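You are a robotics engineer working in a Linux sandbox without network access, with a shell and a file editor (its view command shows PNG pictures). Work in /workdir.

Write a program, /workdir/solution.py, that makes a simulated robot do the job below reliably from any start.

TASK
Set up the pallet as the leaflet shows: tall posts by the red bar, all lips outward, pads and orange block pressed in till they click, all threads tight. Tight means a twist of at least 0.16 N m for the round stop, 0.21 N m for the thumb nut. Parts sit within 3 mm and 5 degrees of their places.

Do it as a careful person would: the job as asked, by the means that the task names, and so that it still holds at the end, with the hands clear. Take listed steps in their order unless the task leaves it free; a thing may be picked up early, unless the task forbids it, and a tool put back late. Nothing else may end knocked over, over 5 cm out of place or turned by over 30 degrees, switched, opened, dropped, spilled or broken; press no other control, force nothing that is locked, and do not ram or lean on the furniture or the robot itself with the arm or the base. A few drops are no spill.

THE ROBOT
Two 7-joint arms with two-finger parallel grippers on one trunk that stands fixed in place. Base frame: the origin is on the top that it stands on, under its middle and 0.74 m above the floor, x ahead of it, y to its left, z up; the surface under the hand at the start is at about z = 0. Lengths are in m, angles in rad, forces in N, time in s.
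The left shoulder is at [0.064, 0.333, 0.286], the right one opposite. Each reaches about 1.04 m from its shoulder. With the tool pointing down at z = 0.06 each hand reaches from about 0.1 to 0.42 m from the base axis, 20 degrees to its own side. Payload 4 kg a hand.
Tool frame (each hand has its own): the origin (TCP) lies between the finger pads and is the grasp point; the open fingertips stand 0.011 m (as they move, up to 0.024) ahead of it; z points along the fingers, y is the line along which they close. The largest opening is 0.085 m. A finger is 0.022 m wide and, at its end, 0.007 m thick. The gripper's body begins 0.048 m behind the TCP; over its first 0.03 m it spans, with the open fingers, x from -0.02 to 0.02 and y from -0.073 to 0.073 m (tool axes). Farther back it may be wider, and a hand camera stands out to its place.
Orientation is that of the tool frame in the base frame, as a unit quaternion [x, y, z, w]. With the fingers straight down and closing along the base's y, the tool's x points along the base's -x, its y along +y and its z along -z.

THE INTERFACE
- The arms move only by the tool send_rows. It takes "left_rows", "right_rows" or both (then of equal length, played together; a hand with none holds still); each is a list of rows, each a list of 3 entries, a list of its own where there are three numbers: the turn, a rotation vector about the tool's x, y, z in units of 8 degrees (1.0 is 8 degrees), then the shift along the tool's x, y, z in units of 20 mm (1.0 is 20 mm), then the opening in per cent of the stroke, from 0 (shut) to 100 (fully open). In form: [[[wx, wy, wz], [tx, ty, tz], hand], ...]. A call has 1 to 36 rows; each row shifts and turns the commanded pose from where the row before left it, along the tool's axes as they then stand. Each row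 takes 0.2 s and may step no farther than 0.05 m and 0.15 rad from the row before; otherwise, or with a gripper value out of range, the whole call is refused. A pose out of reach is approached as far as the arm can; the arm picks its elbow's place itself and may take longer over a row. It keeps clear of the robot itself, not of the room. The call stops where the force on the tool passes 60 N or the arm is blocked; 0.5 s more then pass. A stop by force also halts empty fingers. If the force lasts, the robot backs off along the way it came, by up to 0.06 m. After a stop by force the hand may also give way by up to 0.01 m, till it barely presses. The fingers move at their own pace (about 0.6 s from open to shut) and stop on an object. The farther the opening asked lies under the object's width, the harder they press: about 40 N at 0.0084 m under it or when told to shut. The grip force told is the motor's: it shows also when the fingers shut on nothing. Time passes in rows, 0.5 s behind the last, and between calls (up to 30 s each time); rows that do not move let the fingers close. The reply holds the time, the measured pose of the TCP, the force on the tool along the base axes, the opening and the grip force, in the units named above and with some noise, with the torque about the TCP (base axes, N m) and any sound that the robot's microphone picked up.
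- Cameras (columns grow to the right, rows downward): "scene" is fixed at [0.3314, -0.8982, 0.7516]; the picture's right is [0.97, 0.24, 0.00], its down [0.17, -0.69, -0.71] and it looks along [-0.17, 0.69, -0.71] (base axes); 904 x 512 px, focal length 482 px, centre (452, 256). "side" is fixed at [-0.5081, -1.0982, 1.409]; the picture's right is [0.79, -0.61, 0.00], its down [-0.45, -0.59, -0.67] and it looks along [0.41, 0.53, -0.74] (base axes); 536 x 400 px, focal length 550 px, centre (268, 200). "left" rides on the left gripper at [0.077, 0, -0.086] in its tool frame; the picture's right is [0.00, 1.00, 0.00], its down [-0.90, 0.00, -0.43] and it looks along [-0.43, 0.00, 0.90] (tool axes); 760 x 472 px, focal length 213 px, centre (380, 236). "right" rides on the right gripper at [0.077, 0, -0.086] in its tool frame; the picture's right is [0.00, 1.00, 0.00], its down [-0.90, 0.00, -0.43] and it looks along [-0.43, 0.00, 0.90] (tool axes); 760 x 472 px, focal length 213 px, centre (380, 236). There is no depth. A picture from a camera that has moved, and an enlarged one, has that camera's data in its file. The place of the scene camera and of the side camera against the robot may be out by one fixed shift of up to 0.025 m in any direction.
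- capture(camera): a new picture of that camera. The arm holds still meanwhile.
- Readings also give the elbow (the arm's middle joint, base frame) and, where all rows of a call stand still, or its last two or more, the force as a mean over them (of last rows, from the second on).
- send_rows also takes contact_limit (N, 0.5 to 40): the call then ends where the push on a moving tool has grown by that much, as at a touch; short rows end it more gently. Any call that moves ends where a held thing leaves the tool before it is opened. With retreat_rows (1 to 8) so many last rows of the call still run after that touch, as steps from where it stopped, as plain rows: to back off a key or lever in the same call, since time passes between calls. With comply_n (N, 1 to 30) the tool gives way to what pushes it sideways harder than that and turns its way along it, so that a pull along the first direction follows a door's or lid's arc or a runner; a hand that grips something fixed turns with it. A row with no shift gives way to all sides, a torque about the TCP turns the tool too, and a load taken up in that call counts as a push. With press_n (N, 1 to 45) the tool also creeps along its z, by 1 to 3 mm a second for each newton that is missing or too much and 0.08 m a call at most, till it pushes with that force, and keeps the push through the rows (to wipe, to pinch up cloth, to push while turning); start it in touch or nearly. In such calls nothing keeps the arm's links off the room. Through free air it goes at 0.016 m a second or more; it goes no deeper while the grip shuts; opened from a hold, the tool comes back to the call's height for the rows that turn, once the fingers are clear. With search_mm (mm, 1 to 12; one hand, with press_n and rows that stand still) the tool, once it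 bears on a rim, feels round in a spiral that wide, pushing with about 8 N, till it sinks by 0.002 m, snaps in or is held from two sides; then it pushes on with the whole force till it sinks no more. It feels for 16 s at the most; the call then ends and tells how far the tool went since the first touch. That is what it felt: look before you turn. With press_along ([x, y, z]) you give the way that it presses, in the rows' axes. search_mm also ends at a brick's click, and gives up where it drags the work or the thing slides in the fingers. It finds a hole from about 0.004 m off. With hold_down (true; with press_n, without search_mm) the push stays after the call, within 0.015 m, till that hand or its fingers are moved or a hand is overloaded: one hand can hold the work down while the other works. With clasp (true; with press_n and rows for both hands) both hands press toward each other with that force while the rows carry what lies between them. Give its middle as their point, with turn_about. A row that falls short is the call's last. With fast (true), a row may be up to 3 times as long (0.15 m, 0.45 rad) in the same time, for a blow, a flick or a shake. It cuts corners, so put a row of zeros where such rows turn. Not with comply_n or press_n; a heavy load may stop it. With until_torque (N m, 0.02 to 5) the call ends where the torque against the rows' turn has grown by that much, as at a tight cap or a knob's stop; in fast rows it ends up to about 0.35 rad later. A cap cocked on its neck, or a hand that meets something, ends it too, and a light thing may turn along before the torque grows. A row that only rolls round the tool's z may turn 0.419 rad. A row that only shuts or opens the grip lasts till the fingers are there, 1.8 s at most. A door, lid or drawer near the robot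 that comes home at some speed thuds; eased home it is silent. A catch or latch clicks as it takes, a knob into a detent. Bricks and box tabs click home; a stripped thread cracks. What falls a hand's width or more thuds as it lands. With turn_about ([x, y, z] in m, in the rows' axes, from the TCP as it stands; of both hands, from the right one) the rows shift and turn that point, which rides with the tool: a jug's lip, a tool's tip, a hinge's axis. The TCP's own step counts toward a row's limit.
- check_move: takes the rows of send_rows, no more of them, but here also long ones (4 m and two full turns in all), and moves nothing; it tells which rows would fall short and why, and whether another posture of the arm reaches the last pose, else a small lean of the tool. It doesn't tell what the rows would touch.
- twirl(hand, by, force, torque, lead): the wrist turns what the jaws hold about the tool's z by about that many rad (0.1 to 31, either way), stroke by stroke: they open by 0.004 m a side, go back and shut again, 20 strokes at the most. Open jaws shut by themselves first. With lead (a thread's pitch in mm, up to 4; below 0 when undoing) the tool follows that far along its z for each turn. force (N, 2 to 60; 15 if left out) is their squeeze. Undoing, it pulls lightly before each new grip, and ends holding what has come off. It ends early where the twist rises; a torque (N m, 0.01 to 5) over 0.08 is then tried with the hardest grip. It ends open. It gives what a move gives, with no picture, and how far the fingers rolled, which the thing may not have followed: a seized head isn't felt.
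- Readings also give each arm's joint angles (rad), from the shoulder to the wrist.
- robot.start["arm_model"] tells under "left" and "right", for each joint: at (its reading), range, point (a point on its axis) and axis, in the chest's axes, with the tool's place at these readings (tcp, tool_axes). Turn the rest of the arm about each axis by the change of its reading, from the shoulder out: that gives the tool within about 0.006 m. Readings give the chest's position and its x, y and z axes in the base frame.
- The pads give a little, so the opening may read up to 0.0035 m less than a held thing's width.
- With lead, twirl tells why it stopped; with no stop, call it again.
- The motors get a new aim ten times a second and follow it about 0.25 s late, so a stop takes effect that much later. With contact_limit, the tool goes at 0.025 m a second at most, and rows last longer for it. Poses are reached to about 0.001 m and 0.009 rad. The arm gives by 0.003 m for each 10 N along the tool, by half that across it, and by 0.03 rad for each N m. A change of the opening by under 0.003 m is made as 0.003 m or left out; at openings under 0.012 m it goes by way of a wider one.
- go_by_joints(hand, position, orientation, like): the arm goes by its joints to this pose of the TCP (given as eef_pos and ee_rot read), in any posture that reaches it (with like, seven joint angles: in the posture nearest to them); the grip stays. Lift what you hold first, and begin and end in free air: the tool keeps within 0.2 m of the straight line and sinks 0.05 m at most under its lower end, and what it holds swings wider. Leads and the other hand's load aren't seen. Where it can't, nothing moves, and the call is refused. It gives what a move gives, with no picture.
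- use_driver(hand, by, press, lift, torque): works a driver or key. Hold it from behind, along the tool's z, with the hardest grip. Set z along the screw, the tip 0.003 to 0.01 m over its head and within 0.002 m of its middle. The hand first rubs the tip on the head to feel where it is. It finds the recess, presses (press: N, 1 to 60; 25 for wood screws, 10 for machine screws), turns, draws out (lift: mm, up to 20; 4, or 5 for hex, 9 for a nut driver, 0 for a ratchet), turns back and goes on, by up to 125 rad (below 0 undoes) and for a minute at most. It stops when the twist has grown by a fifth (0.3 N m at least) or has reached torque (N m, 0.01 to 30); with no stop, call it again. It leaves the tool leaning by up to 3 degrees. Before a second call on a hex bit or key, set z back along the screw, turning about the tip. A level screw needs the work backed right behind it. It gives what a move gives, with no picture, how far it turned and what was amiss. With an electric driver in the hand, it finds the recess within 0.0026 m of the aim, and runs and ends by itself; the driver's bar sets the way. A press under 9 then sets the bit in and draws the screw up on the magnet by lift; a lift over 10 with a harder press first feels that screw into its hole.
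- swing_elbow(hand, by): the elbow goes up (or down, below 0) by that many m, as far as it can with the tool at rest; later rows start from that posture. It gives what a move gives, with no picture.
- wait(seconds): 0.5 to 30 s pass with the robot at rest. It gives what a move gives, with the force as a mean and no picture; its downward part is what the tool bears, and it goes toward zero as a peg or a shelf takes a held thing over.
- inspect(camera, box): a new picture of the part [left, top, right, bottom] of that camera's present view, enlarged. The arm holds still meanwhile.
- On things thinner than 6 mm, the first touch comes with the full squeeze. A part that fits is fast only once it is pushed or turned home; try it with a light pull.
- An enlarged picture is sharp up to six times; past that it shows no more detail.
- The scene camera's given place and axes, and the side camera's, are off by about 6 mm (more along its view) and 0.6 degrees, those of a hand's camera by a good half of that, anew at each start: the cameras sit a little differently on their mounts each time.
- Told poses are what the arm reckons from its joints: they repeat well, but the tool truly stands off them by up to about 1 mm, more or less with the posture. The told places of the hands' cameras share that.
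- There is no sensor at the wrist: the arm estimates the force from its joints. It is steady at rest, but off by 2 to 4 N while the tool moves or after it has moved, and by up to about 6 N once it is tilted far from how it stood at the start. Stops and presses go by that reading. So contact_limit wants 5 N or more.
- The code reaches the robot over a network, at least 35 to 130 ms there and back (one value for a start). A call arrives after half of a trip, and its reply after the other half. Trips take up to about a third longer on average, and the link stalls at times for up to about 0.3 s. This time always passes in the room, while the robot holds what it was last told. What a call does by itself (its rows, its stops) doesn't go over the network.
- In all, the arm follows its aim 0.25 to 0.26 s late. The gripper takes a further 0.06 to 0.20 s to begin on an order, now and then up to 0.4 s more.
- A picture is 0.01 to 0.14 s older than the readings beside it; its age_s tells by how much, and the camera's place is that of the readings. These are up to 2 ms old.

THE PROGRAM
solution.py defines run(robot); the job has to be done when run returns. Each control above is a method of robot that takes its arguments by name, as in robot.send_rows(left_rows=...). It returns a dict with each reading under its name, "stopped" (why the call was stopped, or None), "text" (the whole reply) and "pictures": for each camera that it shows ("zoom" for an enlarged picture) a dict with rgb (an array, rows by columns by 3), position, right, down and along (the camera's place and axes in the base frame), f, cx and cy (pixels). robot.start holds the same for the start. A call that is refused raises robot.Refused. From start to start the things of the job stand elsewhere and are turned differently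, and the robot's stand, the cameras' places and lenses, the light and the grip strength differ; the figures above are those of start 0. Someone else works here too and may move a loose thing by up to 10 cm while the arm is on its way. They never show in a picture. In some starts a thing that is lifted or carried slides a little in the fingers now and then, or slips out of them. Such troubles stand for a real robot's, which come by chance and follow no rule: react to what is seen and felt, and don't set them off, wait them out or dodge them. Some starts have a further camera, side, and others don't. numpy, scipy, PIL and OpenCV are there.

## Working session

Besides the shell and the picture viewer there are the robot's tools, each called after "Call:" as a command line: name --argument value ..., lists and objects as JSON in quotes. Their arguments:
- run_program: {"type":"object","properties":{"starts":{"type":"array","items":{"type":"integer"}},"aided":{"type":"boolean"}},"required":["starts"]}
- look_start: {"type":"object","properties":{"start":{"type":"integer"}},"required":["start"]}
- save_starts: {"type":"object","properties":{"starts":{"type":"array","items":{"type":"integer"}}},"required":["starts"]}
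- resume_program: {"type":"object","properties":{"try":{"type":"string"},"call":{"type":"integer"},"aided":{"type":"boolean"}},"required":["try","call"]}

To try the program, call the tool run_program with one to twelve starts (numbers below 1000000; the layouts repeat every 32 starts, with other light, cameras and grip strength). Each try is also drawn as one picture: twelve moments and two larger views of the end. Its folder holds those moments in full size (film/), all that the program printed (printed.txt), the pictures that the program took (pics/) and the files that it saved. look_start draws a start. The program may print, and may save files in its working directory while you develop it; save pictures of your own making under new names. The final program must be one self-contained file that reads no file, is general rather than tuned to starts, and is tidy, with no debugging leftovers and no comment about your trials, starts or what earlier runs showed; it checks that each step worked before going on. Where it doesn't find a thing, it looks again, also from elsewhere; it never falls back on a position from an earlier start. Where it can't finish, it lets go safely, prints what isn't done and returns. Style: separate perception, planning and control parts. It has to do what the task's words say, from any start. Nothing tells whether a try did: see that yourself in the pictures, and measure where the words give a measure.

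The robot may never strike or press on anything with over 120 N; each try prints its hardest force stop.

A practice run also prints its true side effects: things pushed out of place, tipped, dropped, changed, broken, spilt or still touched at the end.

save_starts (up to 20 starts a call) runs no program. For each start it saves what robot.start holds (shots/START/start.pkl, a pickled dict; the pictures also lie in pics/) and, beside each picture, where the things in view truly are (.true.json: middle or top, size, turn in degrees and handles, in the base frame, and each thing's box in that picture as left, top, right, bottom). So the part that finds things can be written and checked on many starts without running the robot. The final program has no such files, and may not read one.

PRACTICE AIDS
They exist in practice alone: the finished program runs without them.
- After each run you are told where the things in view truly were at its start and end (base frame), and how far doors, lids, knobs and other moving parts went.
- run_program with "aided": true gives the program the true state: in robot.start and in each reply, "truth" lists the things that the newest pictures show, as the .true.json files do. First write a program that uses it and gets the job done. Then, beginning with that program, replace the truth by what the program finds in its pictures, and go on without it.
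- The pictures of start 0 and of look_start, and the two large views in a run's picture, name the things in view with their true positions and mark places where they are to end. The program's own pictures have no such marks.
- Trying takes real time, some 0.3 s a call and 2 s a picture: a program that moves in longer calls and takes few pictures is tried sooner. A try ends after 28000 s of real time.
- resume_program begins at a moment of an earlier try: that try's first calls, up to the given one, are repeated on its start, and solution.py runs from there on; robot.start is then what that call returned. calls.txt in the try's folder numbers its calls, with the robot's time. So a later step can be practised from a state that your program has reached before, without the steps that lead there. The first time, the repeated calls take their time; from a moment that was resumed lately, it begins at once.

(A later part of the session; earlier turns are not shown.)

View /workdir/view/sc0.png

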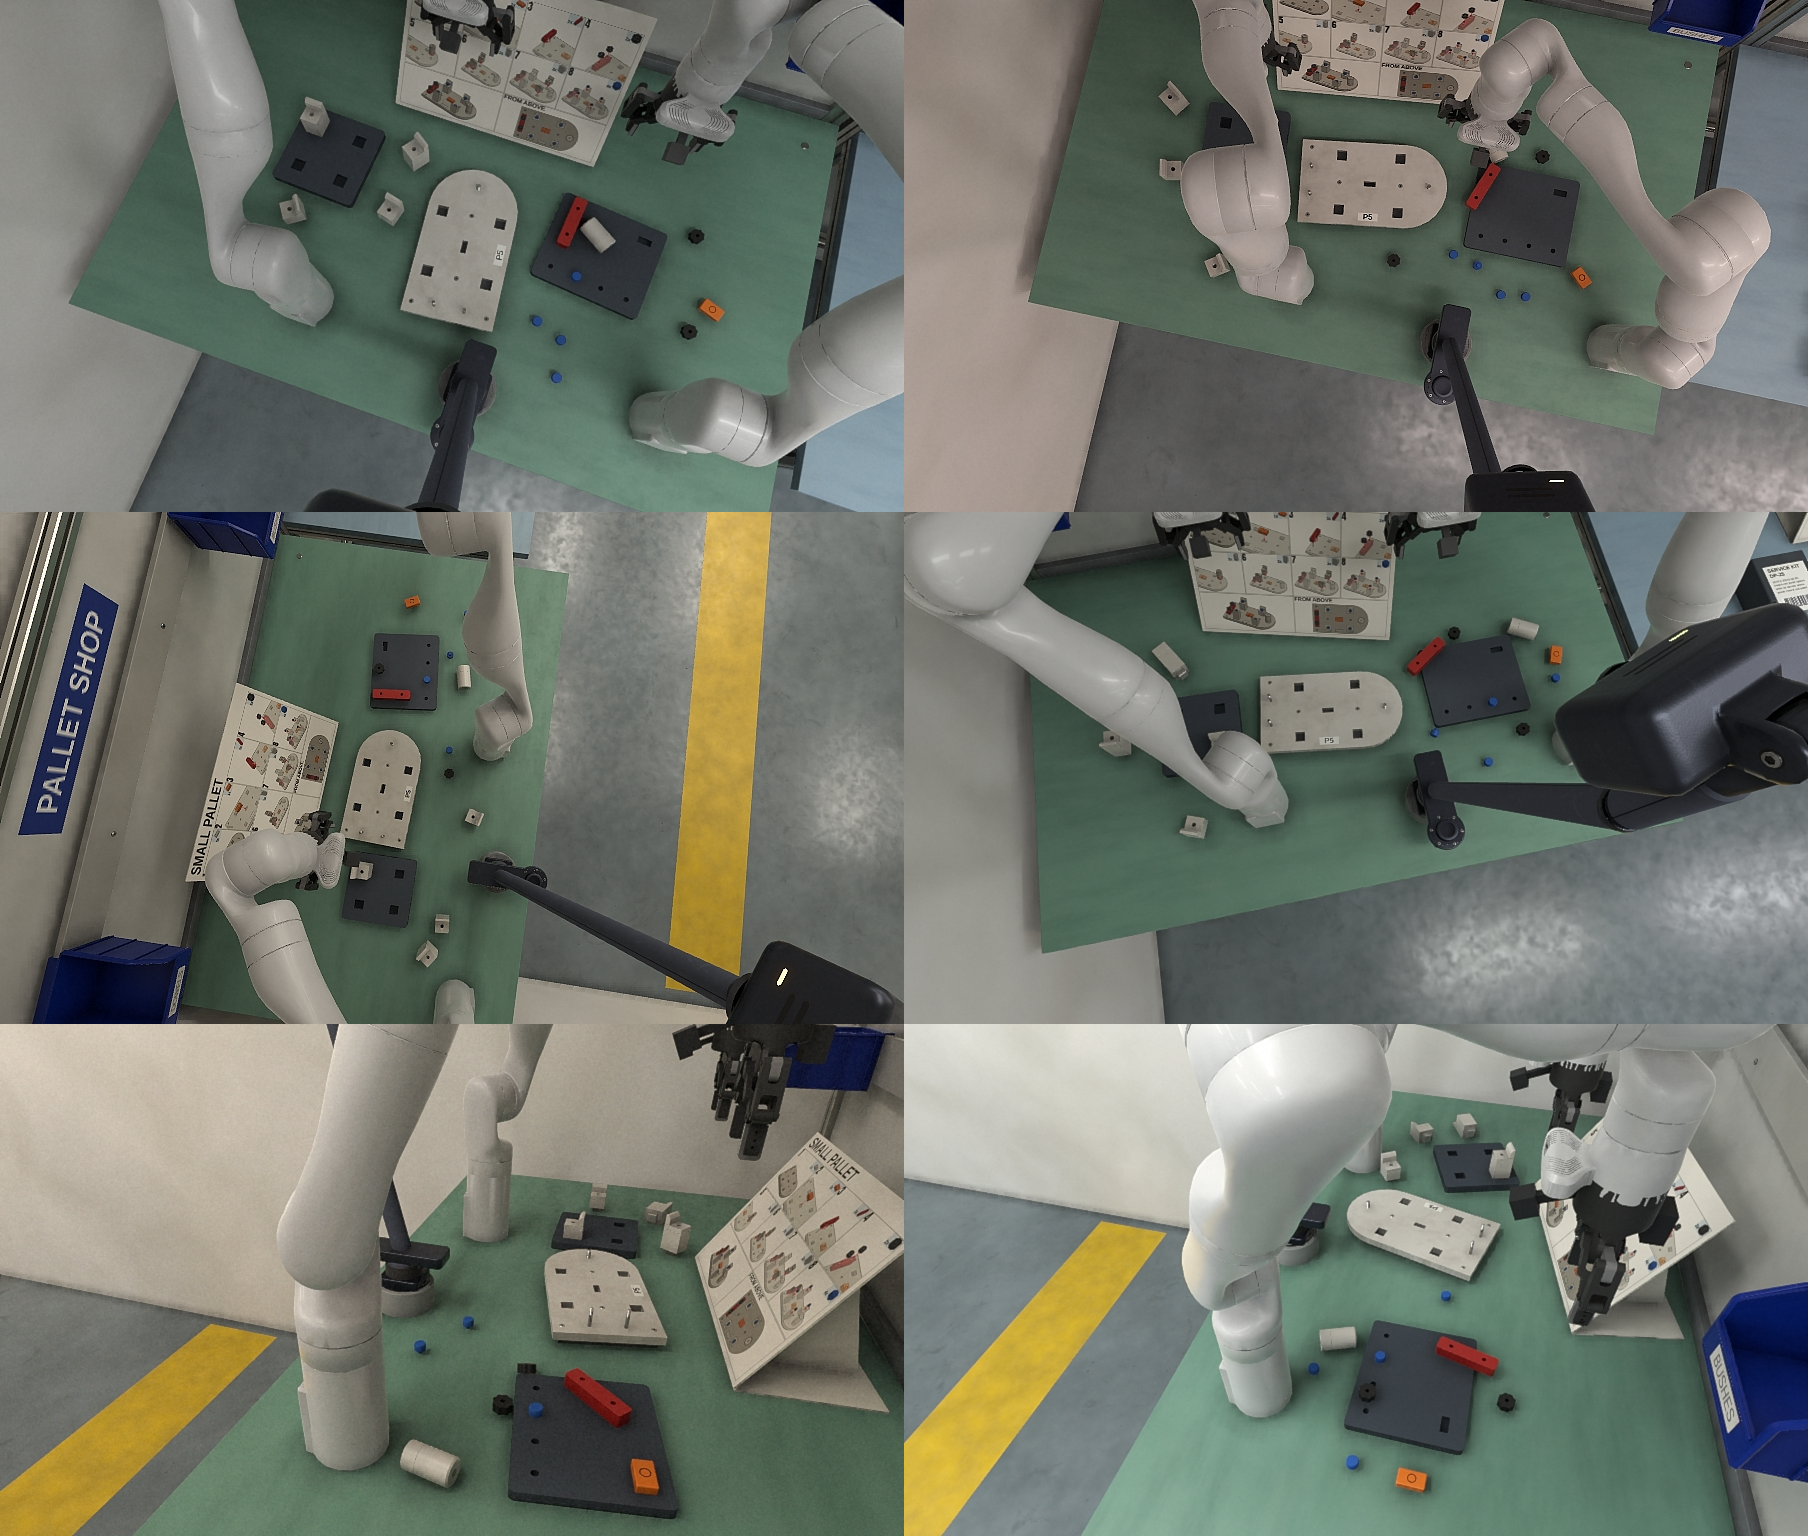

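```bash
cd /workdir; cat > tools/truth.py <<'E'
import json,pickle,glob
def truth(s):
    out=[]
    for f in sorted(glob.glob(f'/workdir/shots/{s}/pics/000_*.true.json')):
        for t in json.load(open(f))['things']:
            if not any(u['name']==t['name'] and u['centre']==t['centre'] for u in out): out.append(t)
    return out
E
python3 - <<'E'
import sys; sys.path.insert(0,'/workdir/tools')
from truth import *
import collections
by=collections.defaultdict(list)
for s in range(32):
    for t in truth(s): by[t['name']].append((s,t))
for n,l in by.items():
    print('==',n,len(l),set(tuple(t['size']) for s,t in l))
    if 'bin' in n: 
        print(set(tuple(t['centre']) for s,t in l)); continue
    for s,t in l:
        print('  ',s,t['centre'],t['yaw'],t['tilt'],t['foot_top_z'], {k:v for k,v in t.items() if k not in('name','centre','size','yaw','tilt','foot_top_z','box')} or '')
E
```

```text
== pallet deck 32 {(0.3, 0.17, 0.059)}
   0 [0.325, -0.088, 0.03] -95.0 0 [0.0, 0.059] 
   1 [0.25, 0.089, 0.03] 6.0 0 [0.0, 0.059] 
   2 [0.285, 0.206, 0.03] -82.0 0 [0.0, 0.059] 
   3 [0.322, -0.175, 0.03] -92.0 0 [0.0, 0.059] 
   4 [0.226, 0.16, 0.03] -98.0 0 [0.0, 0.059] 
   5 [0.311, 0.115, 0.03] 103.0 0 [0.0, 0.059] 
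   6 [0.228, 0.107, 0.03] 165.0 0 [0.0, 0.059] 
   7 [0.229, -0.004, 0.03] -76.0 0 [0.0, 0.059] 
   8 [0.243, 0.1, 0.03] -76.0 0 [0.0, 0.059] 
   9 [0.249, 0.087, 0.03] 0.0 0 [0.0, 0.059] 
   10 [0.236, 0.005, 0.03] -68.0 0 [0.0, 0.059] 
   11 [0.174, -0.148, 0.03] 3.0 0 [0.0, 0.059] 
   12 [0.283, 0.106, 0.03] -84.0 0 [0.0, 0.059] 
   13 [0.255, -0.149, 0.03] -16.0 0 [0.0, 0.059] 
   14 [0.29, 0.1, 0.03] -90.0 0 [0.0, 0.059] 
   15 [0.321, 0.215, 0.03] -100.0 0 [0.0, 0.059] 
   16 [0.297, -0.019, 0.03] 84.0 0 [0.0, 0.059] 
   17 [0.217, -0.131, 0.03] 1.0 0 [0.0, 0.059] 
   18 [0.236, 0.099, 0.03] 165.0 0 [0.0, 0.059] 
   19 [0.216, -0.093, 0.03] 90.0 0 [0.0, 0.059] 
   20 [0.175, 0.037, 0.03] 90.0 0 [0.0, 0.059] 
   21 [0.17, 0.111, 0.03] 93.0 0 [0.0, 0.059] 
   22 [0.244, -0.129, 0.03] 177.0 0 [0.0, 0.059] 
   23 [0.351, -0.262, 0.03] -87.0 0 [0.0, 0.059] 
   24 [0.176, -0.074, 0.03] -92.0 0 [0.0, 0.059] 
   25 [0.286, 0.032, 0.03] -87.0 0 [0.0, 0.059] 
   26 [0.326, -0.189, 0.03] -102.0 0 [0.0, 0.059] 
   27 [0.201, 0.073, 0.03] 99.0 0 [0.0, 0.059] 
   28 [0.341, -0.272, 0.03] 101.0 0 [0.0, 0.059] 
   29 [0.347, -0.048, 0.03] -88.0 0 [0.0, 0.059] 
   30 [0.27, -0.02, 0.03] -86.0 0 [0.0, 0.059] 
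   31 [0.333, 0.224, 0.03] -93.0 0 [0.0, 0.059] 
== tall post 64 {(0.034, 0.038, 0.084)}
   0 [0.482, 0.315, 0.017] 55.0 90 [0.0, 0.034] 
   0 [0.348, 0.183, 0.048] -98.0 0 [0.006, 0.09] 
   1 [0.387, 0.444, 0.048] -93.0 0 [0.006, 0.09] 
   1 [0.385, 0.235, 0.042] -125.0 0 [0.0, 0.084] 
   2 [0.37, 0.64, 0.042] -126.0 0 [0.0, 0.084] 
   2 [0.357, 0.442, 0.048] -86.0 0 [0.006, 0.09] 
   3 [0.143, 0.22, 0.042] -125.0 0 [0.0, 0.084] 
   3 [0.335, 0.045, 0.048] -90.0 0 [0.006, 0.09] 
   4 [0.237, 0.606, 0.042] 87.0 0 [0.0, 0.084] 
   4 [0.406, 0.481, 0.019] 121.0 90 [0.0, 0.038] 
   5 [0.414, 0.531, 0.017] -120.0 90 [0.0, 0.034] 
   5 [0.445, 0.352, 0.042] 55.0 0 [0.0, 0.084] 
   6 [0.282, 0.529, 0.019] 26.0 90 [0.0, 0.038] 
   6 [0.38, 0.339, 0.048] -72.0 0 [0.006, 0.09] 
   7 [0.35, 0.51, 0.019] -6.0 90 [0.0, 0.038] 
   7 [0.483, 0.32, 0.019] -78.0 90 [0.0, 0.038] 
   8 [0.441, 0.531, 0.042] -91.0 0 [0.0, 0.084] 
   8 [0.432, 0.323, 0.042] -125.0 0 [0.0, 0.084] 
   9 [0.463, 0.417, 0.019] -98.0 90 [0.0, 0.038] 
   9 [0.369, 0.269, 0.042] 143.0 0 [0.0, 0.084] 
   10 [0.315, 0.357, 0.048] -78.0 0 [0.006, 0.09] 
   10 [0.411, 0.133, 0.042] -3.0 0 [0.0, 0.084] 
   11 [0.313, 0.176, 0.048] -84.0 0 [0.006, 0.09] 
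   11 [0.409, 0.012, 0.042] 158.0 0 [0.0, 0.084] 
   12 [0.488, 0.356, 0.042] 49.0 0 [0.0, 0.084] 
   12 [0.441, 0.423, 0.042] 92.0 0 [0.0, 0.084] 
   13 [0.334, 0.206, 0.042] -2.0 0 [0.0, 0.084] 
   13 [0.464, 0.059, 0.042] 90.0 0 [0.0, 0.084] 
   14 [0.299, 0.54, 0.042] 148.0 0 [0.0, 0.084] 
   14 [0.436, 0.387, 0.017] 4.0 90 [0.0, 0.034] 
   15 [0.438, 0.511, 0.042] 144.0 0 [0.0, 0.084] 
   15 [0.329, 0.446, 0.048] -92.0 0 [0.006, 0.09] 
   16 [0.325, 0.44, 0.017] -98.0 90 [0.0, 0.034] 
   16 [0.429, 0.203, 0.042] -18.0 0 [0.0, 0.084] 
   17 [0.476, 0.209, 0.042] 125.0 0 [0.0, 0.084] 
   17 [0.434, -0.007, 0.034] -5.0 51 [-0.007, 0.074] 
   18 [0.355, 0.483, 0.042] -123.0 0 [0.0, 0.084] 
   18 [0.443, 0.353, 0.042] 86.0 0 [0.0, 0.084] 
   19 [0.358, 0.35, 0.042] -12.0 0 [0.0, 0.084] 
   19 [0.367, 0.132, 0.048] -82.0 0 [0.006, 0.09] 
   20 [0.264, 0.434, 0.042] 148.0 0 [0.0, 0.084] 
   20 [0.335, 0.245, 0.048] -90.0 0 [0.006, 0.09] 
   21 [0.389, 0.446, 0.042] -161.0 0 [0.0, 0.084] 
   21 [0.395, 0.26, 0.042] 70.0 0 [0.0, 0.084] 
   22 [0.342, 0.246, 0.048] -87.0 0 [0.006, 0.09] 
   22 [0.426, 0.173, 0.017] 70.0 90 [0.0, 0.034] 
   23 [0.092, -0.623, 0.042] -177.0 0 [0.0, 0.084] 
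   23 [0.095, -0.528, 0.042] -179.0 0 [0.0, 0.084] 
   24 [0.408, 0.31, 0.042] -88.0 0 [0.0, 0.084] 
   24 [0.507, 0.13, 0.042] 9.0 0 [0.0, 0.084] 
   25 [0.393, 0.433, 0.042] -120.0 0 [0.0, 0.084] 
   25 [0.428, 0.228, 0.042] 47.0 0 [0.0, 0.084] 
   26 [0.333, 0.241, 0.042] 145.0 0 [0.0, 0.084] 
   26 [0.326, 0.037, 0.048] -93.0 0 [0.006, 0.09] 
   27 [0.306, 0.47, 0.042] 125.0 0 [0.0, 0.084] 
   27 [0.335, 0.295, 0.048] -90.0 0 [0.006, 0.09] 
   28 [-0.027, -0.68, 0.042] 151.0 0 [0.0, 0.084] 
   28 [0.021, -0.457, 0.042] 129.0 0 [0.0, 0.084] 
   29 [0.447, 0.245, 0.042] 162.0 0 [0.0, 0.084] 
   29 [0.346, 0.118, 0.035] -88.0 48 [-0.006, 0.075] 
   30 [0.223, 0.464, 0.017] 74.0 90 [0.0, 0.034] 
   30 [0.345, 0.262, 0.048] -70.0 0 [0.006, 0.09] 
   31 [0.411, 0.641, 0.042] -41.0 0 [0.0, 0.084] 
   31 [0.343, 0.468, 0.042] 79.0 0 [0.0, 0.084] 
== short post 63 {(0.034, 0.038, 0.062)}
   0 [0.136, 0.194, 0.031] -44.0 0 [0.0, 0.062] 
   0 [0.259, 0.196, 0.037] -98.0 0 [0.006, 0.068] 
   1 [0.202, 0.416, 0.031] -144.0 0 [0.0, 0.062] 
   1 [0.263, 0.242, 0.031] -104.0 0 [0.0, 0.062] 
   2 [0.228, 0.611, 0.031] 12.0 0 [0.0, 0.062] 
   2 [0.057, 0.48, 0.031] -145.0 0 [0.0, 0.062] 
   3 [0.117, 0.147, 0.031] -175.0 0 [0.0, 0.062] 
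   3 [0.076, -0.128, 0.031] 76.0 0 [0.0, 0.062] 
   4 [0.034, 0.472, 0.031] 69.0 0 [0.0, 0.062] 
   4 [0.19, 0.398, 0.037] -92.0 0 [0.006, 0.068] 
   5 [0.276, 0.547, 0.031] 2.0 0 [0.0, 0.062] 
   5 [0.244, 0.34, 0.037] -89.0 0 [0.006, 0.068] 
   6 [0.181, 0.47, 0.017] 124.0 90 [0.0, 0.034] 
   6 [0.138, 0.279, 0.031] 33.0 0 [0.0, 0.062] 
   7 [0.149, 0.416, 0.019] -105.0 90 [0.0, 0.038] 
   7 [0.277, 0.287, 0.037] -81.0 0 [0.006, 0.068] 
   8 [0.264, 0.539, 0.031] -45.0 0 [0.0, 0.062] 
   8 [0.245, 0.345, 0.037] -90.0 0 [0.006, 0.068] 
   9 [0.149, 0.485, 0.017] -174.0 90 [0.0, 0.034] 
   9 [0.051, 0.235, 0.031] 21.0 0 [0.0, 0.062] 
   10 [0.227, 0.339, 0.036] -78.0 0 [0.005, 0.068] 
   10 [0.245, 0.251, 0.037] -78.0 0 [0.006, 0.068] 
   11 [0.224, 0.167, 0.037] -84.0 0 [0.006, 0.068] 
   11 [0.226, -0.032, 0.019] -2.0 90 [0.0, 0.038] 
   12 [0.324, 0.507, 0.031] -18.0 0 [0.0, 0.062] 
   12 [0.231, 0.324, 0.037] -86.0 0 [0.006, 0.068] 
   13 [0.111, 0.077, 0.031] -170.0 0 [0.0, 0.062] 
   13 [0.245, 0.045, 0.037] -90.0 0 [0.006, 0.068] 
   14 [0.137, 0.448, 0.019] 65.0 90 [0.0, 0.038] 
   14 [0.165, 0.26, 0.019] -37.0 90 [0.0, 0.038] 
   15 [0.241, 0.539, 0.037] -92.0 0 [0.006, 0.068] 
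   16 [0.061, 0.202, 0.031] 77.0 0 [0.0, 0.062] 
   16 [0.246, 0.137, 0.019] 20.0 90 [0.0, 0.038] 
   17 [0.087, 0.13, 0.031] -12.0 0 [0.0, 0.062] 
   17 [0.266, 0.027, 0.037] -82.0 0 [0.006, 0.068] 
   18 [0.129, 0.389, 0.019] -94.0 90 [0.0, 0.038] 
   18 [0.237, 0.283, 0.037] -90.0 0 [0.006, 0.068] 
   19 [0.12, 0.241, 0.031] -101.0 0 [0.0, 0.062] 
   19 [0.117, 0.117, 0.031] 25.0 0 [0.0, 0.062] 
   20 [0.141, 0.404, 0.019] 70.0 90 [0.0, 0.038] 
   20 [0.121, 0.249, 0.031] -158.0 0 [0.0, 0.062] 
   21 [0.275, 0.562, 0.031] -115.0 0 [0.0, 0.062] 
   21 [0.185, 0.358, 0.037] -100.0 0 [0.006, 0.068] 
   22 [0.087, 0.232, 0.031] -113.0 0 [0.0, 0.062] 
   22 [0.142, 0.048, 0.031] 166.0 0 [0.0, 0.062] 
   23 [0.305, -0.648, 0.031] 95.0 0 [0.0, 0.062] 
   23 [0.37, -0.546, 0.017] -13.0 90 [0.0, 0.034] 
   24 [0.049, 0.151, 0.031] -56.0 0 [0.0, 0.062] 
   24 [0.245, 0.145, 0.037] -90.0 0 [0.006, 0.068] 
   25 [0.177, 0.433, 0.031] -67.0 0 [0.0, 0.062] 
   25 [0.245, 0.245, 0.037] -90.0 0 [0.006, 0.068] 
   26 [0.133, 0.083, 0.031] -60.0 0 [0.0, 0.062] 
   26 [0.171, -0.122, 0.031] 136.0 0 [0.0, 0.062] 
   27 [0.189, 0.469, 0.031] -114.0 0 [0.0, 0.062] 
   27 [0.147, 0.323, 0.031] -176.0 0 [0.0, 0.062] 
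   28 [0.201, -0.684, 0.031] -116.0 0 [0.0, 0.062] 
   28 [0.205, -0.495, 0.037] 90.0 0 [0.006, 0.068] 
   29 [0.364, 0.386, 0.031] -44.0 0 [0.0, 0.062] 
   29 [0.163, 0.129, 0.031] 123.0 0 [0.0, 0.062] 
   30 [0.032, 0.226, 0.031] -164.0 0 [0.0, 0.062] 
   30 [0.055, 0.14, 0.031] 135.0 0 [0.0, 0.062] 
   31 [0.174, 0.676, 0.019] -171.0 90 [0.0, 0.038] 
   31 [0.138, 0.487, 0.037] -105.0 0 [0.006, 0.068] 
== end bar 32 {(0.024, 0.1, 0.02)}
   0 [0.327, -0.313, 0.024] 5.0 0 [0.013, 0.034] 
   1 [0.355, -0.088, 0.024] -96.0 0 [0.013, 0.034] 
   2 [0.326, -0.013, 0.024] -111.0 0 [0.013, 0.034] 
   3 [0.341, -0.42, 0.024] -84.0 0 [0.013, 0.034] 
   4 [0.308, -0.064, 0.024] 35.0 0 [0.014, 0.034] 
   5 [0.338, -0.179, 0.024] -131.0 0 [0.014, 0.034] 
   6 [0.365, -0.197, 0.024] -104.0 0 [0.014, 0.034] 
   7 [0.32, -0.233, 0.024] -90.0 0 [0.013, 0.034] 
   8 [0.317, -0.146, 0.024] -90.0 0 [0.013, 0.034] 
   9 [0.391, -0.108, 0.023] -85.0 16 [0.0, 0.046] 
   10 [0.366, -0.24, 0.024] 156.0 0 [0.014, 0.034] 
   11 [0.372, -0.358, 0.012] 79.0 90 [0.0, 0.024] 
   12 [0.357, -0.126, 0.024] -1.0 0 [0.014, 0.034] 
   13 [0.32, -0.433, 0.024] -90.0 0 [0.013, 0.034] 
   14 [0.312, -0.151, 0.024] -94.0 0 [0.014, 0.034] 
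   15 [0.301, -0.008, 0.024] -132.0 0 [0.013, 0.034] 
   16 [0.352, -0.249, 0.024] -93.0 0 [0.014, 0.034] 
   17 [0.367, -0.432, 0.024] -78.0 0 [0.014, 0.034] 
   18 [0.36, -0.154, 0.024] -97.0 0 [0.014, 0.034] 
   19 [0.32, -0.333, 0.024] -90.0 0 [0.014, 0.034] 
   20 [0.304, -0.195, 0.023] 8.0 15 [0.0, 0.045] 
   21 [0.343, -0.151, 0.024] 163.0 0 [0.014, 0.034] 
   22 [0.32, -0.333, 0.024] -90.0 0 [0.013, 0.034] 
   23 [0.157, -0.018, 0.024] -78.0 0 [0.013, 0.034] 
   24 [0.326, -0.283, 0.024] -89.0 0 [0.014, 0.034] 
   25 [0.291, -0.23, 0.024] 119.0 0 [0.014, 0.034] 
   26 [0.38, -0.413, 0.024] 71.0 0 [0.014, 0.034] 
   27 [0.404, -0.17, 0.018] 142.0 13 [0.0, 0.037] 
   28 [0.117, -0.118, 0.01] -32.0 0 [0.0, 0.02] 
   29 [0.32, -0.283, 0.024] -90.0 0 [0.014, 0.034] 
   30 [0.308, -0.285, 0.024] 54.0 0 [0.014, 0.034] 
   31 [0.273, -0.002, 0.023] -67.0 0 [0.013, 0.034] 
== rest pad 128 {(0.018, 0.018, 0.018)}
   0 [0.228, -0.33, 0.015] -90.0 0 [0.006, 0.024] 
   0 [0.228, -0.38, 0.015] -90.0 0 [0.006, 0.024] 
   0 [0.228, -0.43, 0.015] -90.0 0 [0.007, 0.024] 
   0 [0.248, -0.557, 0.009] -8.0 0 [0.0, 0.018] 
   1 [0.156, -0.082, 0.009] -41.0 0 [0.0, 0.018] 
   1 [0.258, -0.126, 0.015] -96.0 0 [0.006, 0.024] 
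   1 [0.137, -0.133, 0.009] -61.0 0 [0.0, 0.018] 
   1 [0.071, -0.144, 0.009] 160.0 0 [0.0, 0.018] 
   2 [0.168, -0.036, 0.009] 100.0 180 [0.0, 0.018] 
   2 [0.179, 0.017, 0.009] 27.0 0 [0.0, 0.018] 
   2 [0.118, -0.093, 0.009] -43.0 0 [0.0, 0.018] 
   2 [0.125, -0.143, 0.009] 21.0 0 [0.0, 0.018] 
   3 [0.166, -0.296, 0.009] -105.0 0 [0.0, 0.018] 
   3 [0.255, -0.476, 0.015] -84.0 0 [0.006, 0.024] 
   3 [0.203, -0.56, 0.009] -6.0 180 [0.0, 0.018] 
   3 [0.174, -0.682, 0.009] 123.0 0 [0.0, 0.018] 
   4 [0.139, -0.045, 0.009] 54.0 90 [-0.002, 0.019] 
   4 [0.052, -0.138, 0.009] 64.0 0 [0.0, 0.018] 
   4 [0.178, -0.18, 0.015] -90.0 0 [0.007, 0.024] 
   4 [0.207, -0.331, 0.009] 124.0 0 [0.0, 0.018] 
   5 [0.125, -0.042, 0.009] -5.0 0 [0.0, 0.018] 
   5 [0.267, -0.223, 0.015] -80.0 0 [0.007, 0.024] 
   5 [0.075, -0.129, 0.009] -32.0 0 [0.0, 0.018] 
   5 [0.038, -0.252, 0.009] -94.0 0 [0.0, 0.018] 
   6 [0.314, -0.062, 0.009] -120.0 0 [0.0, 0.018] 
   6 [0.228, -0.23, 0.015] -90.0 0 [0.007, 0.024] 
   6 [0.127, -0.274, 0.009] -89.0 0 [0.0, 0.018] 
   6 [0.229, -0.414, 0.009] -79.0 0 [0.0, 0.018] 
   7 [0.167, -0.253, 0.009] -1.0 0 [0.0, 0.018] 
   7 [0.228, -0.28, 0.015] -90.0 0 [0.006, 0.024] 
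   7 [0.14, -0.349, 0.009] -52.0 0 [0.0, 0.018] 
   7 [0.184, -0.345, 0.009] -136.0 0 [0.0, 0.018] 
   8 [0.225, -0.143, 0.015] -90.0 0 [0.006, 0.024] 
   8 [0.016, -0.078, 0.009] 166.0 0 [0.0, 0.018] 
   8 [0.115, -0.181, 0.009] -36.0 0 [0.0, 0.018] 
   8 [0.166, -0.328, 0.009] 100.0 180 [0.0, 0.018] 
   9 [0.238, -0.138, 0.015] -85.0 0 [0.007, 0.024] 
   9 [0.149, -0.054, 0.009] -93.0 0 [0.0, 0.018] 
   9 [0.246, -0.238, 0.015] -85.0 0 [0.007, 0.024] 
   9 [0.166, -0.284, 0.009] 162.0 0 [0.0, 0.018] 
   10 [0.157, -0.23, 0.009] -4.0 0 [0.0, 0.018] 
   10 [0.228, -0.28, 0.015] -90.0 0 [0.007, 0.024] 
   10 [0.228, -0.33, 0.015] -90.0 0 [0.007, 0.024] 
   10 [0.168, -0.357, 0.009] 146.0 180 [0.0, 0.018] 
   11 [0.245, -0.402, 0.015] -95.0 0 [0.006, 0.024] 
   11 [0.24, -0.452, 0.015] -95.0 0 [0.007, 0.024] 
   11 [0.236, -0.501, 0.015] -95.0 0 [0.007, 0.024] 
   11 [0.31, -0.653, 0.009] -98.0 0 [0.0, 0.018] 
   12 [0.094, -0.049, 0.009] 108.0 0 [0.0, 0.018] 
   12 [0.148, -0.138, 0.009] 88.0 0 [0.0, 0.018] 
   12 [0.104, -0.213, 0.009] 58.0 9 [-0.001, 0.02] 
   12 [0.374, -0.327, 0.009] 153.0 0 [0.0, 0.018] 
   13 [0.232, -0.301, 0.009] -92.0 0 [0.0, 0.018] 
   13 [0.228, -0.48, 0.015] -90.0 0 [0.006, 0.024] 
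   13 [0.228, -0.53, 0.015] -90.0 0 [0.007, 0.024] 
   13 [0.087, -0.556, 0.009] -36.0 0 [0.0, 0.018] 
   14 [0.116, -0.016, 0.009] -149.0 0 [0.0, 0.018] 
   14 [0.217, -0.192, 0.015] -94.0 0 [0.006, 0.024] 
   14 [0.153, -0.255, 0.009] -82.0 180 [0.0, 0.018] 
   14 [0.093, -0.193, 0.009] 45.0 0 [0.0, 0.018] 
   15 [0.141, 0.084, 0.009] -29.0 0 [0.0, 0.018] 
   15 [0.228, -0.08, 0.015] -90.0 0 [0.006, 0.024] 
   15 [0.151, -0.145, 0.009] -164.0 0 [0.0, 0.018] 
   15 [0.092, -0.084, 0.009] -42.0 0 [0.0, 0.018] 
   16 [0.131, -0.26, 0.009] -164.0 0 [0.0, 0.018] 
   16 [0.228, -0.28, 0.015] -90.0 0 [0.007, 0.024] 
   16 [0.228, -0.33, 0.015] -90.0 0 [0.007, 0.024] 
   16 [0.286, -0.455, 0.009] -155.0 0 [0.0, 0.018] 
   17 [0.296, -0.295, 0.009] 14.0 0 [0.0, 0.018] 
   17 [0.228, -0.48, 0.015] -90.0 0 [0.007, 0.024] 
   17 [0.071, -0.458, 0.009] 115.0 0 [0.0, 0.018] 
   17 [0.167, -0.561, 0.009] -10.0 180 [0.0, 0.018] 
   18 [0.114, -0.178, 0.009] 15.0 0 [0.0, 0.018] 
   18 [0.237, -0.213, 0.015] -91.0 0 [0.007, 0.024] 
   18 [0.237, -0.263, 0.015] -91.0 0 [0.007, 0.024] 
   18 [0.197, -0.426, 0.009] -131.0 0 [0.0, 0.018] 
   19 [0.165, -0.296, 0.009] -41.0 0 [0.0, 0.018] 
   19 [0.296, -0.272, 0.009] 42.0 0 [0.0, 0.018] 
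   19 [0.134, -0.37, 0.009] 157.0 0 [0.0, 0.018] 
   19 [0.219, -0.542, 0.009] -11.0 180 [0.0, 0.018] 
   20 [0.361, -0.098, 0.009] -146.0 0 [0.0, 0.018] 
   20 [0.228, -0.28, 0.015] -90.0 0 [0.007, 0.024] 
   20 [0.228, -0.33, 0.015] -90.0 0 [0.007, 0.024] 
   20 [0.195, -0.445, 0.009] 121.0 0 [0.0, 0.018] 
   21 [0.3, -0.017, 0.009] -112.0 0 [0.0, 0.018] 
   21 [0.132, -0.151, 0.009] 92.0 0 [0.0, 0.018] 
   21 [0.097, -0.112, 0.009] -74.0 0 [0.0, 0.018] 
   21 [0.228, -0.28, 0.015] -90.0 0 [0.007, 0.024] 
   22 [0.194, -0.259, 0.009] -89.0 0 [0.0, 0.018] 
   22 [0.228, -0.38, 0.015] -90.0 0 [0.006, 0.024] 
   22 [0.228, -0.43, 0.015] -90.0 0 [0.007, 0.024] 
   22 [0.326, -0.536, 0.009] -137.0 0 [0.0, 0.018] 
   23 [0.299, -0.05, 0.009] -155.0 0 [0.0, 0.018] 
   23 [0.364, 0.029, 0.009] 145.0 0 [0.0, 0.018] 
   23 [0.431, 0.088, 0.009] -79.0 0 [0.0, 0.018] 
   23 [0.222, 0.13, 0.015] 90.0 0 [0.007, 0.024] 
   24 [0.144, -0.329, 0.009] 101.0 0 [0.0, 0.018] 
   24 [0.185, -0.291, 0.009] 25.0 0 [0.0, 0.018] 
   24 [0.159, -0.402, 0.009] -22.0 0 [0.0, 0.018] 
   24 [0.318, -0.502, 0.009] -165.0 90 [-0.002, 0.02] 
   25 [0.167, -0.211, 0.009] -104.0 180 [0.0, 0.018] 
   25 [0.09, -0.137, 0.009] 59.0 0 [0.0, 0.018] 
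   25 [0.039, -0.24, 0.009] 0.0 0 [0.0, 0.018] 
   25 [0.333, -0.454, 0.009] 169.0 0 [0.0, 0.018] 
   26 [0.248, -0.425, 0.015] -84.0 0 [0.007, 0.024] 
   26 [0.138, -0.483, 0.009] 43.0 0 [0.0, 0.018] 
   26 [0.064, -0.481, 0.009] -8.0 0 [0.0, 0.018] 
   26 [0.052, -0.57, 0.009] -123.0 0 [0.0, 0.018] 
   27 [0.228, -0.18, 0.015] -90.0 0 [0.007, 0.024] 
   27 [0.228, -0.23, 0.015] -90.0 0 [0.007, 0.024] 
   27 [0.123, -0.251, 0.009] -100.0 0 [0.0, 0.018] 
   27 [0.328, -0.409, 0.009] -6.0 0 [0.0, 0.018] 
   28 [0.321, -0.072, 0.009] 50.0 0 [0.0, 0.018] 
   28 [0.222, 0.03, 0.015] 90.0 0 [0.007, 0.024] 
   28 [0.222, 0.08, 0.015] 90.0 0 [0.007, 0.024] 
   28 [0.4, 0.097, 0.009] -133.0 0 [0.0, 0.018] 
   29 [0.159, -0.218, 0.009] 157.0 0 [0.0, 0.018] 
   29 [0.148, -0.346, 0.009] -25.0 0 [0.0, 0.018] 
   29 [0.228, -0.38, 0.015] -90.0 0 [0.007, 0.024] 
   29 [0.313, -0.506, 0.009] 14.0 0 [0.0, 0.018] 
   30 [0.008, -0.158, 0.009] -38.0 0 [0.0, 0.018] 
   30 [0.026, -0.247, 0.009] -172.0 0 [0.0, 0.018] 
   30 [0.075, -0.242, 0.009] -82.0 0 [0.0, 0.018] 
   30 [0.33, -0.482, 0.009] -134.0 0 [0.0, 0.018] 
   31 [0.097, 0.141, 0.009] 121.0 0 [0.0, 0.018] 
   31 [0.091, 0.022, 0.009] 112.0 0 [0.0, 0.018] 
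   31 [0.089, -0.057, 0.009] -135.0 0 [0.0, 0.018] 
   31 [0.252, -0.289, 0.009] 66.0 0 [0.0, 0.018] 
== data block 32 {(0.04, 0.024, 0.02)}
   0 [0.455, -0.547, 0.01] -139.0 0 [0.0, 0.02] 
   1 [0.28, -0.377, 0.01] 70.0 0 [0.0, 0.02] 
   2 [0.186, -0.245, 0.01] 47.0 0 [0.0, 0.02] 
   3 [0.33, -0.693, 0.01] 27.0 0 [0.0, 0.02] 
   4 [0.258, -0.346, 0.01] 158.0 0 [0.0, 0.02] 
   5 [0.401, -0.295, 0.016] -80.0 0 [0.006, 0.026] 
   6 [0.315, -0.42, 0.01] 180.0 0 [0.0, 0.02] 
   7 [0.308, -0.423, 0.01] 172.0 45 [-0.006, 0.025] 
   8 [0.274, -0.39, 0.01] -48.0 0 [0.0, 0.02] 
   9 [0.369, -0.271, 0.016] -85.0 0 [0.006, 0.026] 
   10 [0.288, -0.465, 0.01] -174.0 0 [0.0, 0.02] 
   11 [0.478, -0.545, 0.01] -123.0 0 [0.0, 0.02] 
   12 [0.338, -0.267, 0.016] -93.0 0 [0.006, 0.026] 
   13 [0.441, -0.562, 0.01] -52.0 0 [0.0, 0.02] 
   14 [0.338, -0.417, 0.01] 29.0 0 [0.0, 0.02] 
   15 [0.292, -0.237, 0.01] -169.0 0 [0.0, 0.02] 
   16 [0.502, -0.371, 0.01] -144.0 0 [0.0, 0.02] 
   17 [0.383, -0.697, 0.01] 164.0 0 [0.0, 0.02] 
   18 [0.356, -0.308, 0.016] -91.0 0 [0.006, 0.026] 
   19 [0.346, -0.531, 0.01] -3.0 45 [-0.006, 0.025] 
   20 [0.454, -0.412, 0.01] -37.0 0 [0.0, 0.02] 
   21 [0.469, -0.259, 0.01] 163.0 0 [0.0, 0.02] 
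   22 [0.468, -0.448, 0.01] 52.0 0 [0.0, 0.02] 
   23 [0.136, 0.229, 0.01] 86.0 0 [0.0, 0.02] 
   24 [0.368, -0.446, 0.016] -85.0 0 [0.006, 0.026] 
   25 [0.539, -0.303, 0.01] 137.0 0 [0.0, 0.02] 
   26 [0.113, -0.642, 0.01] 90.0 0 [0.0, 0.02] 
   27 [0.408, -0.385, 0.01] 112.0 0 [0.0, 0.02] 
   28 [0.102, 0.123, 0.016] 90.0 0 [0.006, 0.026] 
   29 [0.455, -0.494, 0.01] -75.0 0 [0.0, 0.02] 
   30 [0.237, -0.521, 0.01] 131.0 0 [0.0, 0.02] 
   31 [0.42, -0.21, 0.01] 12.0 0 [0.0, 0.02] 
== round stop 32 {(0.035, 0.035, 0.06)}
   0 [0.445, -0.419, 0.018] 101.0 90 [0.0, 0.035] 
   1 [0.345, -0.14, 0.031] 147.0 90 [0.01, 0.053] 
   2 [0.415, -0.022, 0.018] 34.0 90 [0.0, 0.035] 
   3 [0.156, -0.497, 0.018] -167.0 90 [-0.002, 0.037] 
   4 [0.334, -0.291, 0.018] -120.0 90 [0.0, 0.035] 
   5 [0.169, -0.348, 0.018] -11.0 90 [0.0, 0.035] 
   6 [0.15, -0.21, 0.018] 22.0 90 [0.0, 0.035] 
   7 [0.278, -0.477, 0.018] -111.0 90 [0.0, 0.035] 
   8 [0.417, -0.273, 0.018] -131.0 90 [0.0, 0.035] 
   9 [0.304, -0.259, 0.031] -49.0 90 [0.013, 0.049] 
   10 [0.435, -0.398, 0.018] 82.0 90 [0.0, 0.035] 
   11 [0.154, -0.457, 0.018] 129.0 90 [0.0, 0.035] 
   12 [0.134, -0.227, 0.017] -64.0 90 [-0.007, 0.042] 
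   13 [0.156, -0.521, 0.018] 15.0 90 [0.0, 0.035] 
   14 [0.404, -0.116, 0.018] 135.0 90 [0.0, 0.035] 
   15 [0.278, -0.129, 0.031] 94.0 90 [0.011, 0.052] 
   16 [0.389, -0.438, 0.018] 156.0 90 [0.0, 0.035] 
   17 [0.361, -0.373, 0.025] 25.0 75 [-0.006, 0.055] 
   18 [0.154, -0.29, 0.018] 175.0 90 [0.0, 0.035] 
   19 [0.49, -0.323, 0.018] 37.0 90 [-0.002, 0.038] 
   20 [0.253, -0.449, 0.018] -84.0 90 [-0.002, 0.037] 
   21 [0.379, 0.094, 0.018] 149.0 90 [0.0, 0.035] 
   22 [0.159, -0.5, 0.018] -74.0 90 [0.0, 0.035] 
   23 [0.024, 0.132, 0.018] 101.0 90 [0.0, 0.035] 
   24 [0.297, -0.418, 0.031] -178.0 90 [0.014, 0.049] 
   25 [0.153, -0.439, 0.018] -52.0 90 [0.0, 0.035] 
   26 [0.471, -0.719, 0.018] -65.0 90 [0.0, 0.035] 
   27 [0.164, -0.395, 0.018] 125.0 90 [0.0, 0.035] 
   28 [0.173, 0.095, 0.031] 166.0 90 [0.014, 0.049] 
   29 [0.138, -0.409, 0.018] 54.0 90 [0.0, 0.035] 
   30 [0.212, -0.225, 0.025] 50.0 75 [-0.002, 0.052] 
   31 [0.435, -0.157, 0.017] -33.0 90 [-0.007, 0.042] 
== thumb nut 64 {(0.028, 0.028, 0.017)}
   0 [0.191, -0.227, 0.009] 69.0 0 [0.0, 0.017] 
   0 [0.341, -0.458, 0.022] 129.0 0 [0.014, 0.031] 
   1 [0.228, -0.349, 0.009] -116.0 0 [0.0, 0.017] 
   1 [0.411, -0.322, 0.009] 165.0 0 [0.0, 0.017] 
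   2 [0.416, -0.124, 0.009] 157.0 0 [0.0, 0.017] 
   2 [0.142, 0.134, 0.009] 160.0 0 [0.0, 0.017] 
   3 [0.157, -0.233, 0.009] 157.0 0 [0.0, 0.017] 
   3 [0.386, -0.487, 0.022] -137.0 0 [0.014, 0.031] 
   4 [0.108, -0.229, 0.009] 49.0 0 [0.0, 0.017] 
   4 [0.357, -0.142, 0.009] 83.0 0 [0.0, 0.017] 
   5 [0.239, -0.135, 0.012] 132.0 32 [-0.005, 0.029] 
   5 [0.223, -0.218, 0.009] -53.0 0 [0.0, 0.017] 
   6 [0.224, -0.305, 0.022] 114.0 0 [0.014, 0.031] 
   6 [0.435, -0.26, 0.009] -120.0 0 [0.0, 0.017] 
   7 [0.405, -0.429, 0.009] -31.0 0 [0.0, 0.017] 
   7 [0.189, -0.436, 0.009] -19.0 0 [0.0, 0.017] 
   8 [0.145, -0.307, 0.009] 138.0 0 [0.0, 0.017] 
   8 [0.424, -0.112, 0.009] -22.0 0 [0.0, 0.017] 
   9 [0.28, -0.363, 0.009] 129.0 0 [0.0, 0.017] 
   9 [0.404, -0.05, 0.009] -143.0 0 [0.0, 0.017] 
   10 [0.163, -0.279, 0.009] -135.0 0 [0.0, 0.017] 
   10 [0.229, -0.471, 0.009] 112.0 0 [0.0, 0.017] 
   11 [0.352, -0.61, 0.014] 178.0 90 [-0.002, 0.031] 
   11 [0.406, -0.266, 0.009] -86.0 0 [0.0, 0.017] 
   12 [0.432, -0.296, 0.009] -59.0 0 [0.0, 0.017] 
   12 [0.307, -0.37, 0.009] 40.0 0 [0.0, 0.017] 
   13 [0.299, -0.646, 0.009] 138.0 0 [0.0, 0.017] 
   13 [0.377, -0.335, 0.009] 176.0 0 [0.0, 0.017] 
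   14 [0.42, -0.257, 0.009] 44.0 0 [0.0, 0.017] 
   14 [0.213, -0.312, 0.022] -62.0 0 [0.014, 0.031] 
   15 [0.154, 0.008, 0.009] 44.0 0 [0.0, 0.017] 
   15 [0.167, -0.078, 0.009] 96.0 0 [0.0, 0.017] 
   16 [0.168, -0.326, 0.009] -141.0 0 [0.0, 0.017] 
   16 [0.168, -0.412, 0.009] -93.0 0 [0.0, 0.017] 
   17 [0.219, -0.301, 0.009] 95.0 0 [0.0, 0.017] 
   17 [0.354, -0.637, 0.009] 28.0 0 [0.0, 0.017] 
   18 [0.301, -0.203, 0.022] 133.0 0 [0.014, 0.031] 
   18 [0.396, -0.392, 0.009] -71.0 0 [0.0, 0.017] 
   19 [0.424, -0.11, 0.009] -51.0 0 [0.0, 0.017] 
   19 [0.407, -0.55, 0.009] -131.0 0 [0.0, 0.017] 
   20 [0.167, -0.333, 0.009] -64.0 0 [0.0, 0.017] 
   20 [0.3, -0.465, 0.009] 95.0 0 [0.0, 0.017] 
   21 [0.216, -0.369, 0.009] -101.0 0 [0.0, 0.017] 
   21 [0.174, -0.301, 0.009] -46.0 0 [0.0, 0.017] 
   22 [0.181, -0.557, 0.009] 171.0 0 [0.0, 0.017] 
   22 [0.154, -0.442, 0.009] 33.0 0 [0.0, 0.017] 
   23 [0.283, 0.017, 0.009] -99.0 0 [0.0, 0.017] 
   23 [0.276, 0.168, 0.009] 140.0 0 [0.0, 0.017] 
   24 [0.226, -0.267, 0.014] 11.0 90 [-0.001, 0.03] 
   24 [0.319, -0.56, 0.009] 9.0 0 [0.0, 0.017] 
   25 [0.418, -0.075, 0.009] 157.0 0 [0.0, 0.017] 
   25 [0.158, -0.087, 0.009] -17.0 0 [0.0, 0.017] 
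   26 [0.142, -0.217, 0.009] -8.0 0 [0.0, 0.017] 
   26 [0.18, -0.388, 0.009] -100.0 0 [0.0, 0.017] 
   27 [0.399, -0.264, 0.009] 97.0 0 [0.0, 0.017] 
   27 [0.3, -0.186, 0.022] 51.0 0 [0.014, 0.031] 
   28 [0.036, 0.113, 0.009] -56.0 0 [0.0, 0.017] 
   28 [0.307, 0.027, 0.009] 63.0 0 [0.0, 0.017] 
   29 [0.442, -0.411, 0.009] -138.0 0 [0.0, 0.017] 
   29 [0.155, -0.471, 0.009] -35.0 0 [0.0, 0.017] 
   30 [0.122, -0.055, 0.009] -42.0 0 [0.0, 0.017] 
   30 [0.383, -0.437, 0.009] -176.0 0 [0.0, 0.017] 
   31 [0.171, 0.144, 0.009] -115.0 0 [0.0, 0.017] 
   31 [0.166, -0.222, 0.009] -140.0 0 [0.0, 0.017] 
== bushes bin 22 {(0.135, 0.177, 0.1)}
{(0.613, -0.51, 0.363), (0.663, -0.36, 0.363), (0.663, -0.46, 0.363), (0.663, -0.56, 0.363), (0.663, -0.41, 0.363), (0.663, -0.66, 0.363), (0.663, -0.51, 0.363)}
== leaflet 27 {(0.42, 0.193, 0.265)}
   0 [0.552, -0.104, 0.133] -87.0 0 [0.0, 0.265] 
   1 [0.587, 0.11, 0.133] -91.0 0 [0.0, 0.265] 
   3 [0.58, -0.122, 0.133] -92.0 0 [0.0, 0.265] 
   4 [0.519, 0.181, 0.133] -105.0 0 [0.0, 0.265] 
   6 [0.592, 0.137, 0.133] -79.0 0 [0.0, 0.265] 
   7 [0.515, 0.001, 0.133] -96.0 0 [0.0, 0.265] 
   8 [0.599, 0.07, 0.133] -85.0 0 [0.0, 0.265] 
   9 [0.573, 0.093, 0.133] -86.0 0 [0.0, 0.265] 
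   10 [0.562, 0.033, 0.133] -86.0 0 [0.0, 0.265] 
   12 [0.548, 0.023, 0.133] -104.0 0 [0.0, 0.265] 
   13 [0.584, -0.244, 0.133] -100.0 0 [0.0, 0.265] 
   14 [0.546, 0.157, 0.133] -92.0 0 [0.0, 0.265] 
   15 [0.588, 0.231, 0.133] -97.0 0 [0.0, 0.265] 
   16 [0.563, -0.065, 0.133] -83.0 0 [0.0, 0.265] 
   17 [0.557, -0.17, 0.133] -88.0 0 [0.0, 0.265] 
   18 [0.548, 0.059, 0.133] -97.0 0 [0.0, 0.265] 
   19 [0.581, -0.081, 0.133] -92.0 0 [0.0, 0.265] 
   20 [0.555, 0.032, 0.133] -85.0 0 [0.0, 0.265] 
   21 [0.564, 0.099, 0.133] -84.0 0 [0.0, 0.265] 
   22 [0.569, 0.03, 0.133] -85.0 0 [0.0, 0.265] 
   24 [0.577, -0.153, 0.133] -92.0 0 [0.0, 0.265] 
   25 [0.581, 0.092, 0.133] -90.0 0 [0.0, 0.265] 
   26 [0.595, -0.237, 0.133] -90.0 0 [0.0, 0.265] 
   27 [0.542, 0.153, 0.133] -94.0 0 [0.0, 0.265] 
   29 [0.59, -0.081, 0.133] -93.0 0 [0.0, 0.265] 
   30 [0.533, -0.145, 0.133] -99.0 0 [0.0, 0.265] 
   31 [0.578, 0.145, 0.133] -82.0 0 [0.0, 0.265] 
== pad board 5 {(0.21, 0.18, 0.014)}
   1 [0.317, -0.157, 0.007] -96.0 0 [0.0, 0.014] 
   2 [0.29, -0.105, 0.007] -90.0 0 [0.0, 0.014] 
   4 [0.24, -0.155, 0.007] -90.0 0 [0.0, 0.014] 
   23 [0.16, 0.055, 0.007] 90.0 0 [0.0, 0.014] 
   28 [0.16, 0.055, 0.007] 90.0 0 [0.0, 0.014] 
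== post holder 7 {(0.17, 0.17, 0.018)}
   2 [0.309, 0.483, 0.009] -86.0 0 [0.0, 0.018] 
   3 [0.29, 0.09, 0.009] -90.0 0 [0.0, 0.018] 
   5 [0.289, 0.385, 0.009] -89.0 0 [0.0, 0.018] 
   13 [0.29, 0.09, 0.009] -90.0 0 [0.0, 0.018] 
   15 [0.285, 0.493, 0.009] -92.0 0 [0.0, 0.018] 
   23 [0.222, -0.534, 0.009] 89.0 0 [0.0, 0.018] 
   28 [0.16, -0.54, 0.009] 90.0 0 [0.0, 0.018] 
== dowels bin 4 {(0.135, 0.177, 0.1)}
{(0.663, 0.66, 0.363), (0.663, 0.26, 0.363), (0.663, 0.56, 0.363)}
```

```bash
cd /workdir; cat > solution.py <<'E'
import numpy as np
from scipy.spatial.transform import Rotation as Rot
from PIL import Image

def rows_to(p0,R0,p1,R1,grip,step=0.04,rstep=0.13):
    rv=(Rot.from_matrix(R0.T@R1)).as_rotvec()
    n=int(max(1,np.ceil(np.linalg.norm(p1-p0)/step),np.ceil(np.linalg.norm(rv)/rstep)))
    rows=[];R=R0
    for i in range(n):
        d=R.T@((p1-p0)/n)
        rows.append([list(rv/n/np.radians(8)),list(d/0.02),grip])
        R=R@Rot.from_rotvec(rv/n).as_matrix()
    return rows
def run(robot):
    s=robot.start
    p=np.array(s['left_eef_pos']);R=Rot.from_quat(s['left_ee_rot']).as_matrix()
    # camera looks at the leaflet: tool x toward +z/-x
    z=np.array([np.sin(0.5),0,-np.cos(0.5)])
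    y=np.array([0,1.,0]); x=np.cross(y,z)
    R1=np.c_[x,y,z]
    p1=np.array([0.42,-0.104,0.33])
    r=robot.send_rows(left_rows=rows_to(p,R,p1,R1,100))
    print(r['text']); print(r.keys(), r['pictures'].keys())
    r=robot.capture(camera='left'); print(r['text']); print(r.keys(), r['pictures'].keys())
    for box in ([230,60,530,300],[230,60,380,180],[380,60,530,180],[230,180,380,300],[380,180,530,300]):
        r=robot.inspect(camera='left',box=box)
        print(r['text']); print({k:{a:(b if a!='rgb' else b.shape) for a,b in v.items()} for k,v in r['pictures'].items()})
E
```

```text
(no output)
```

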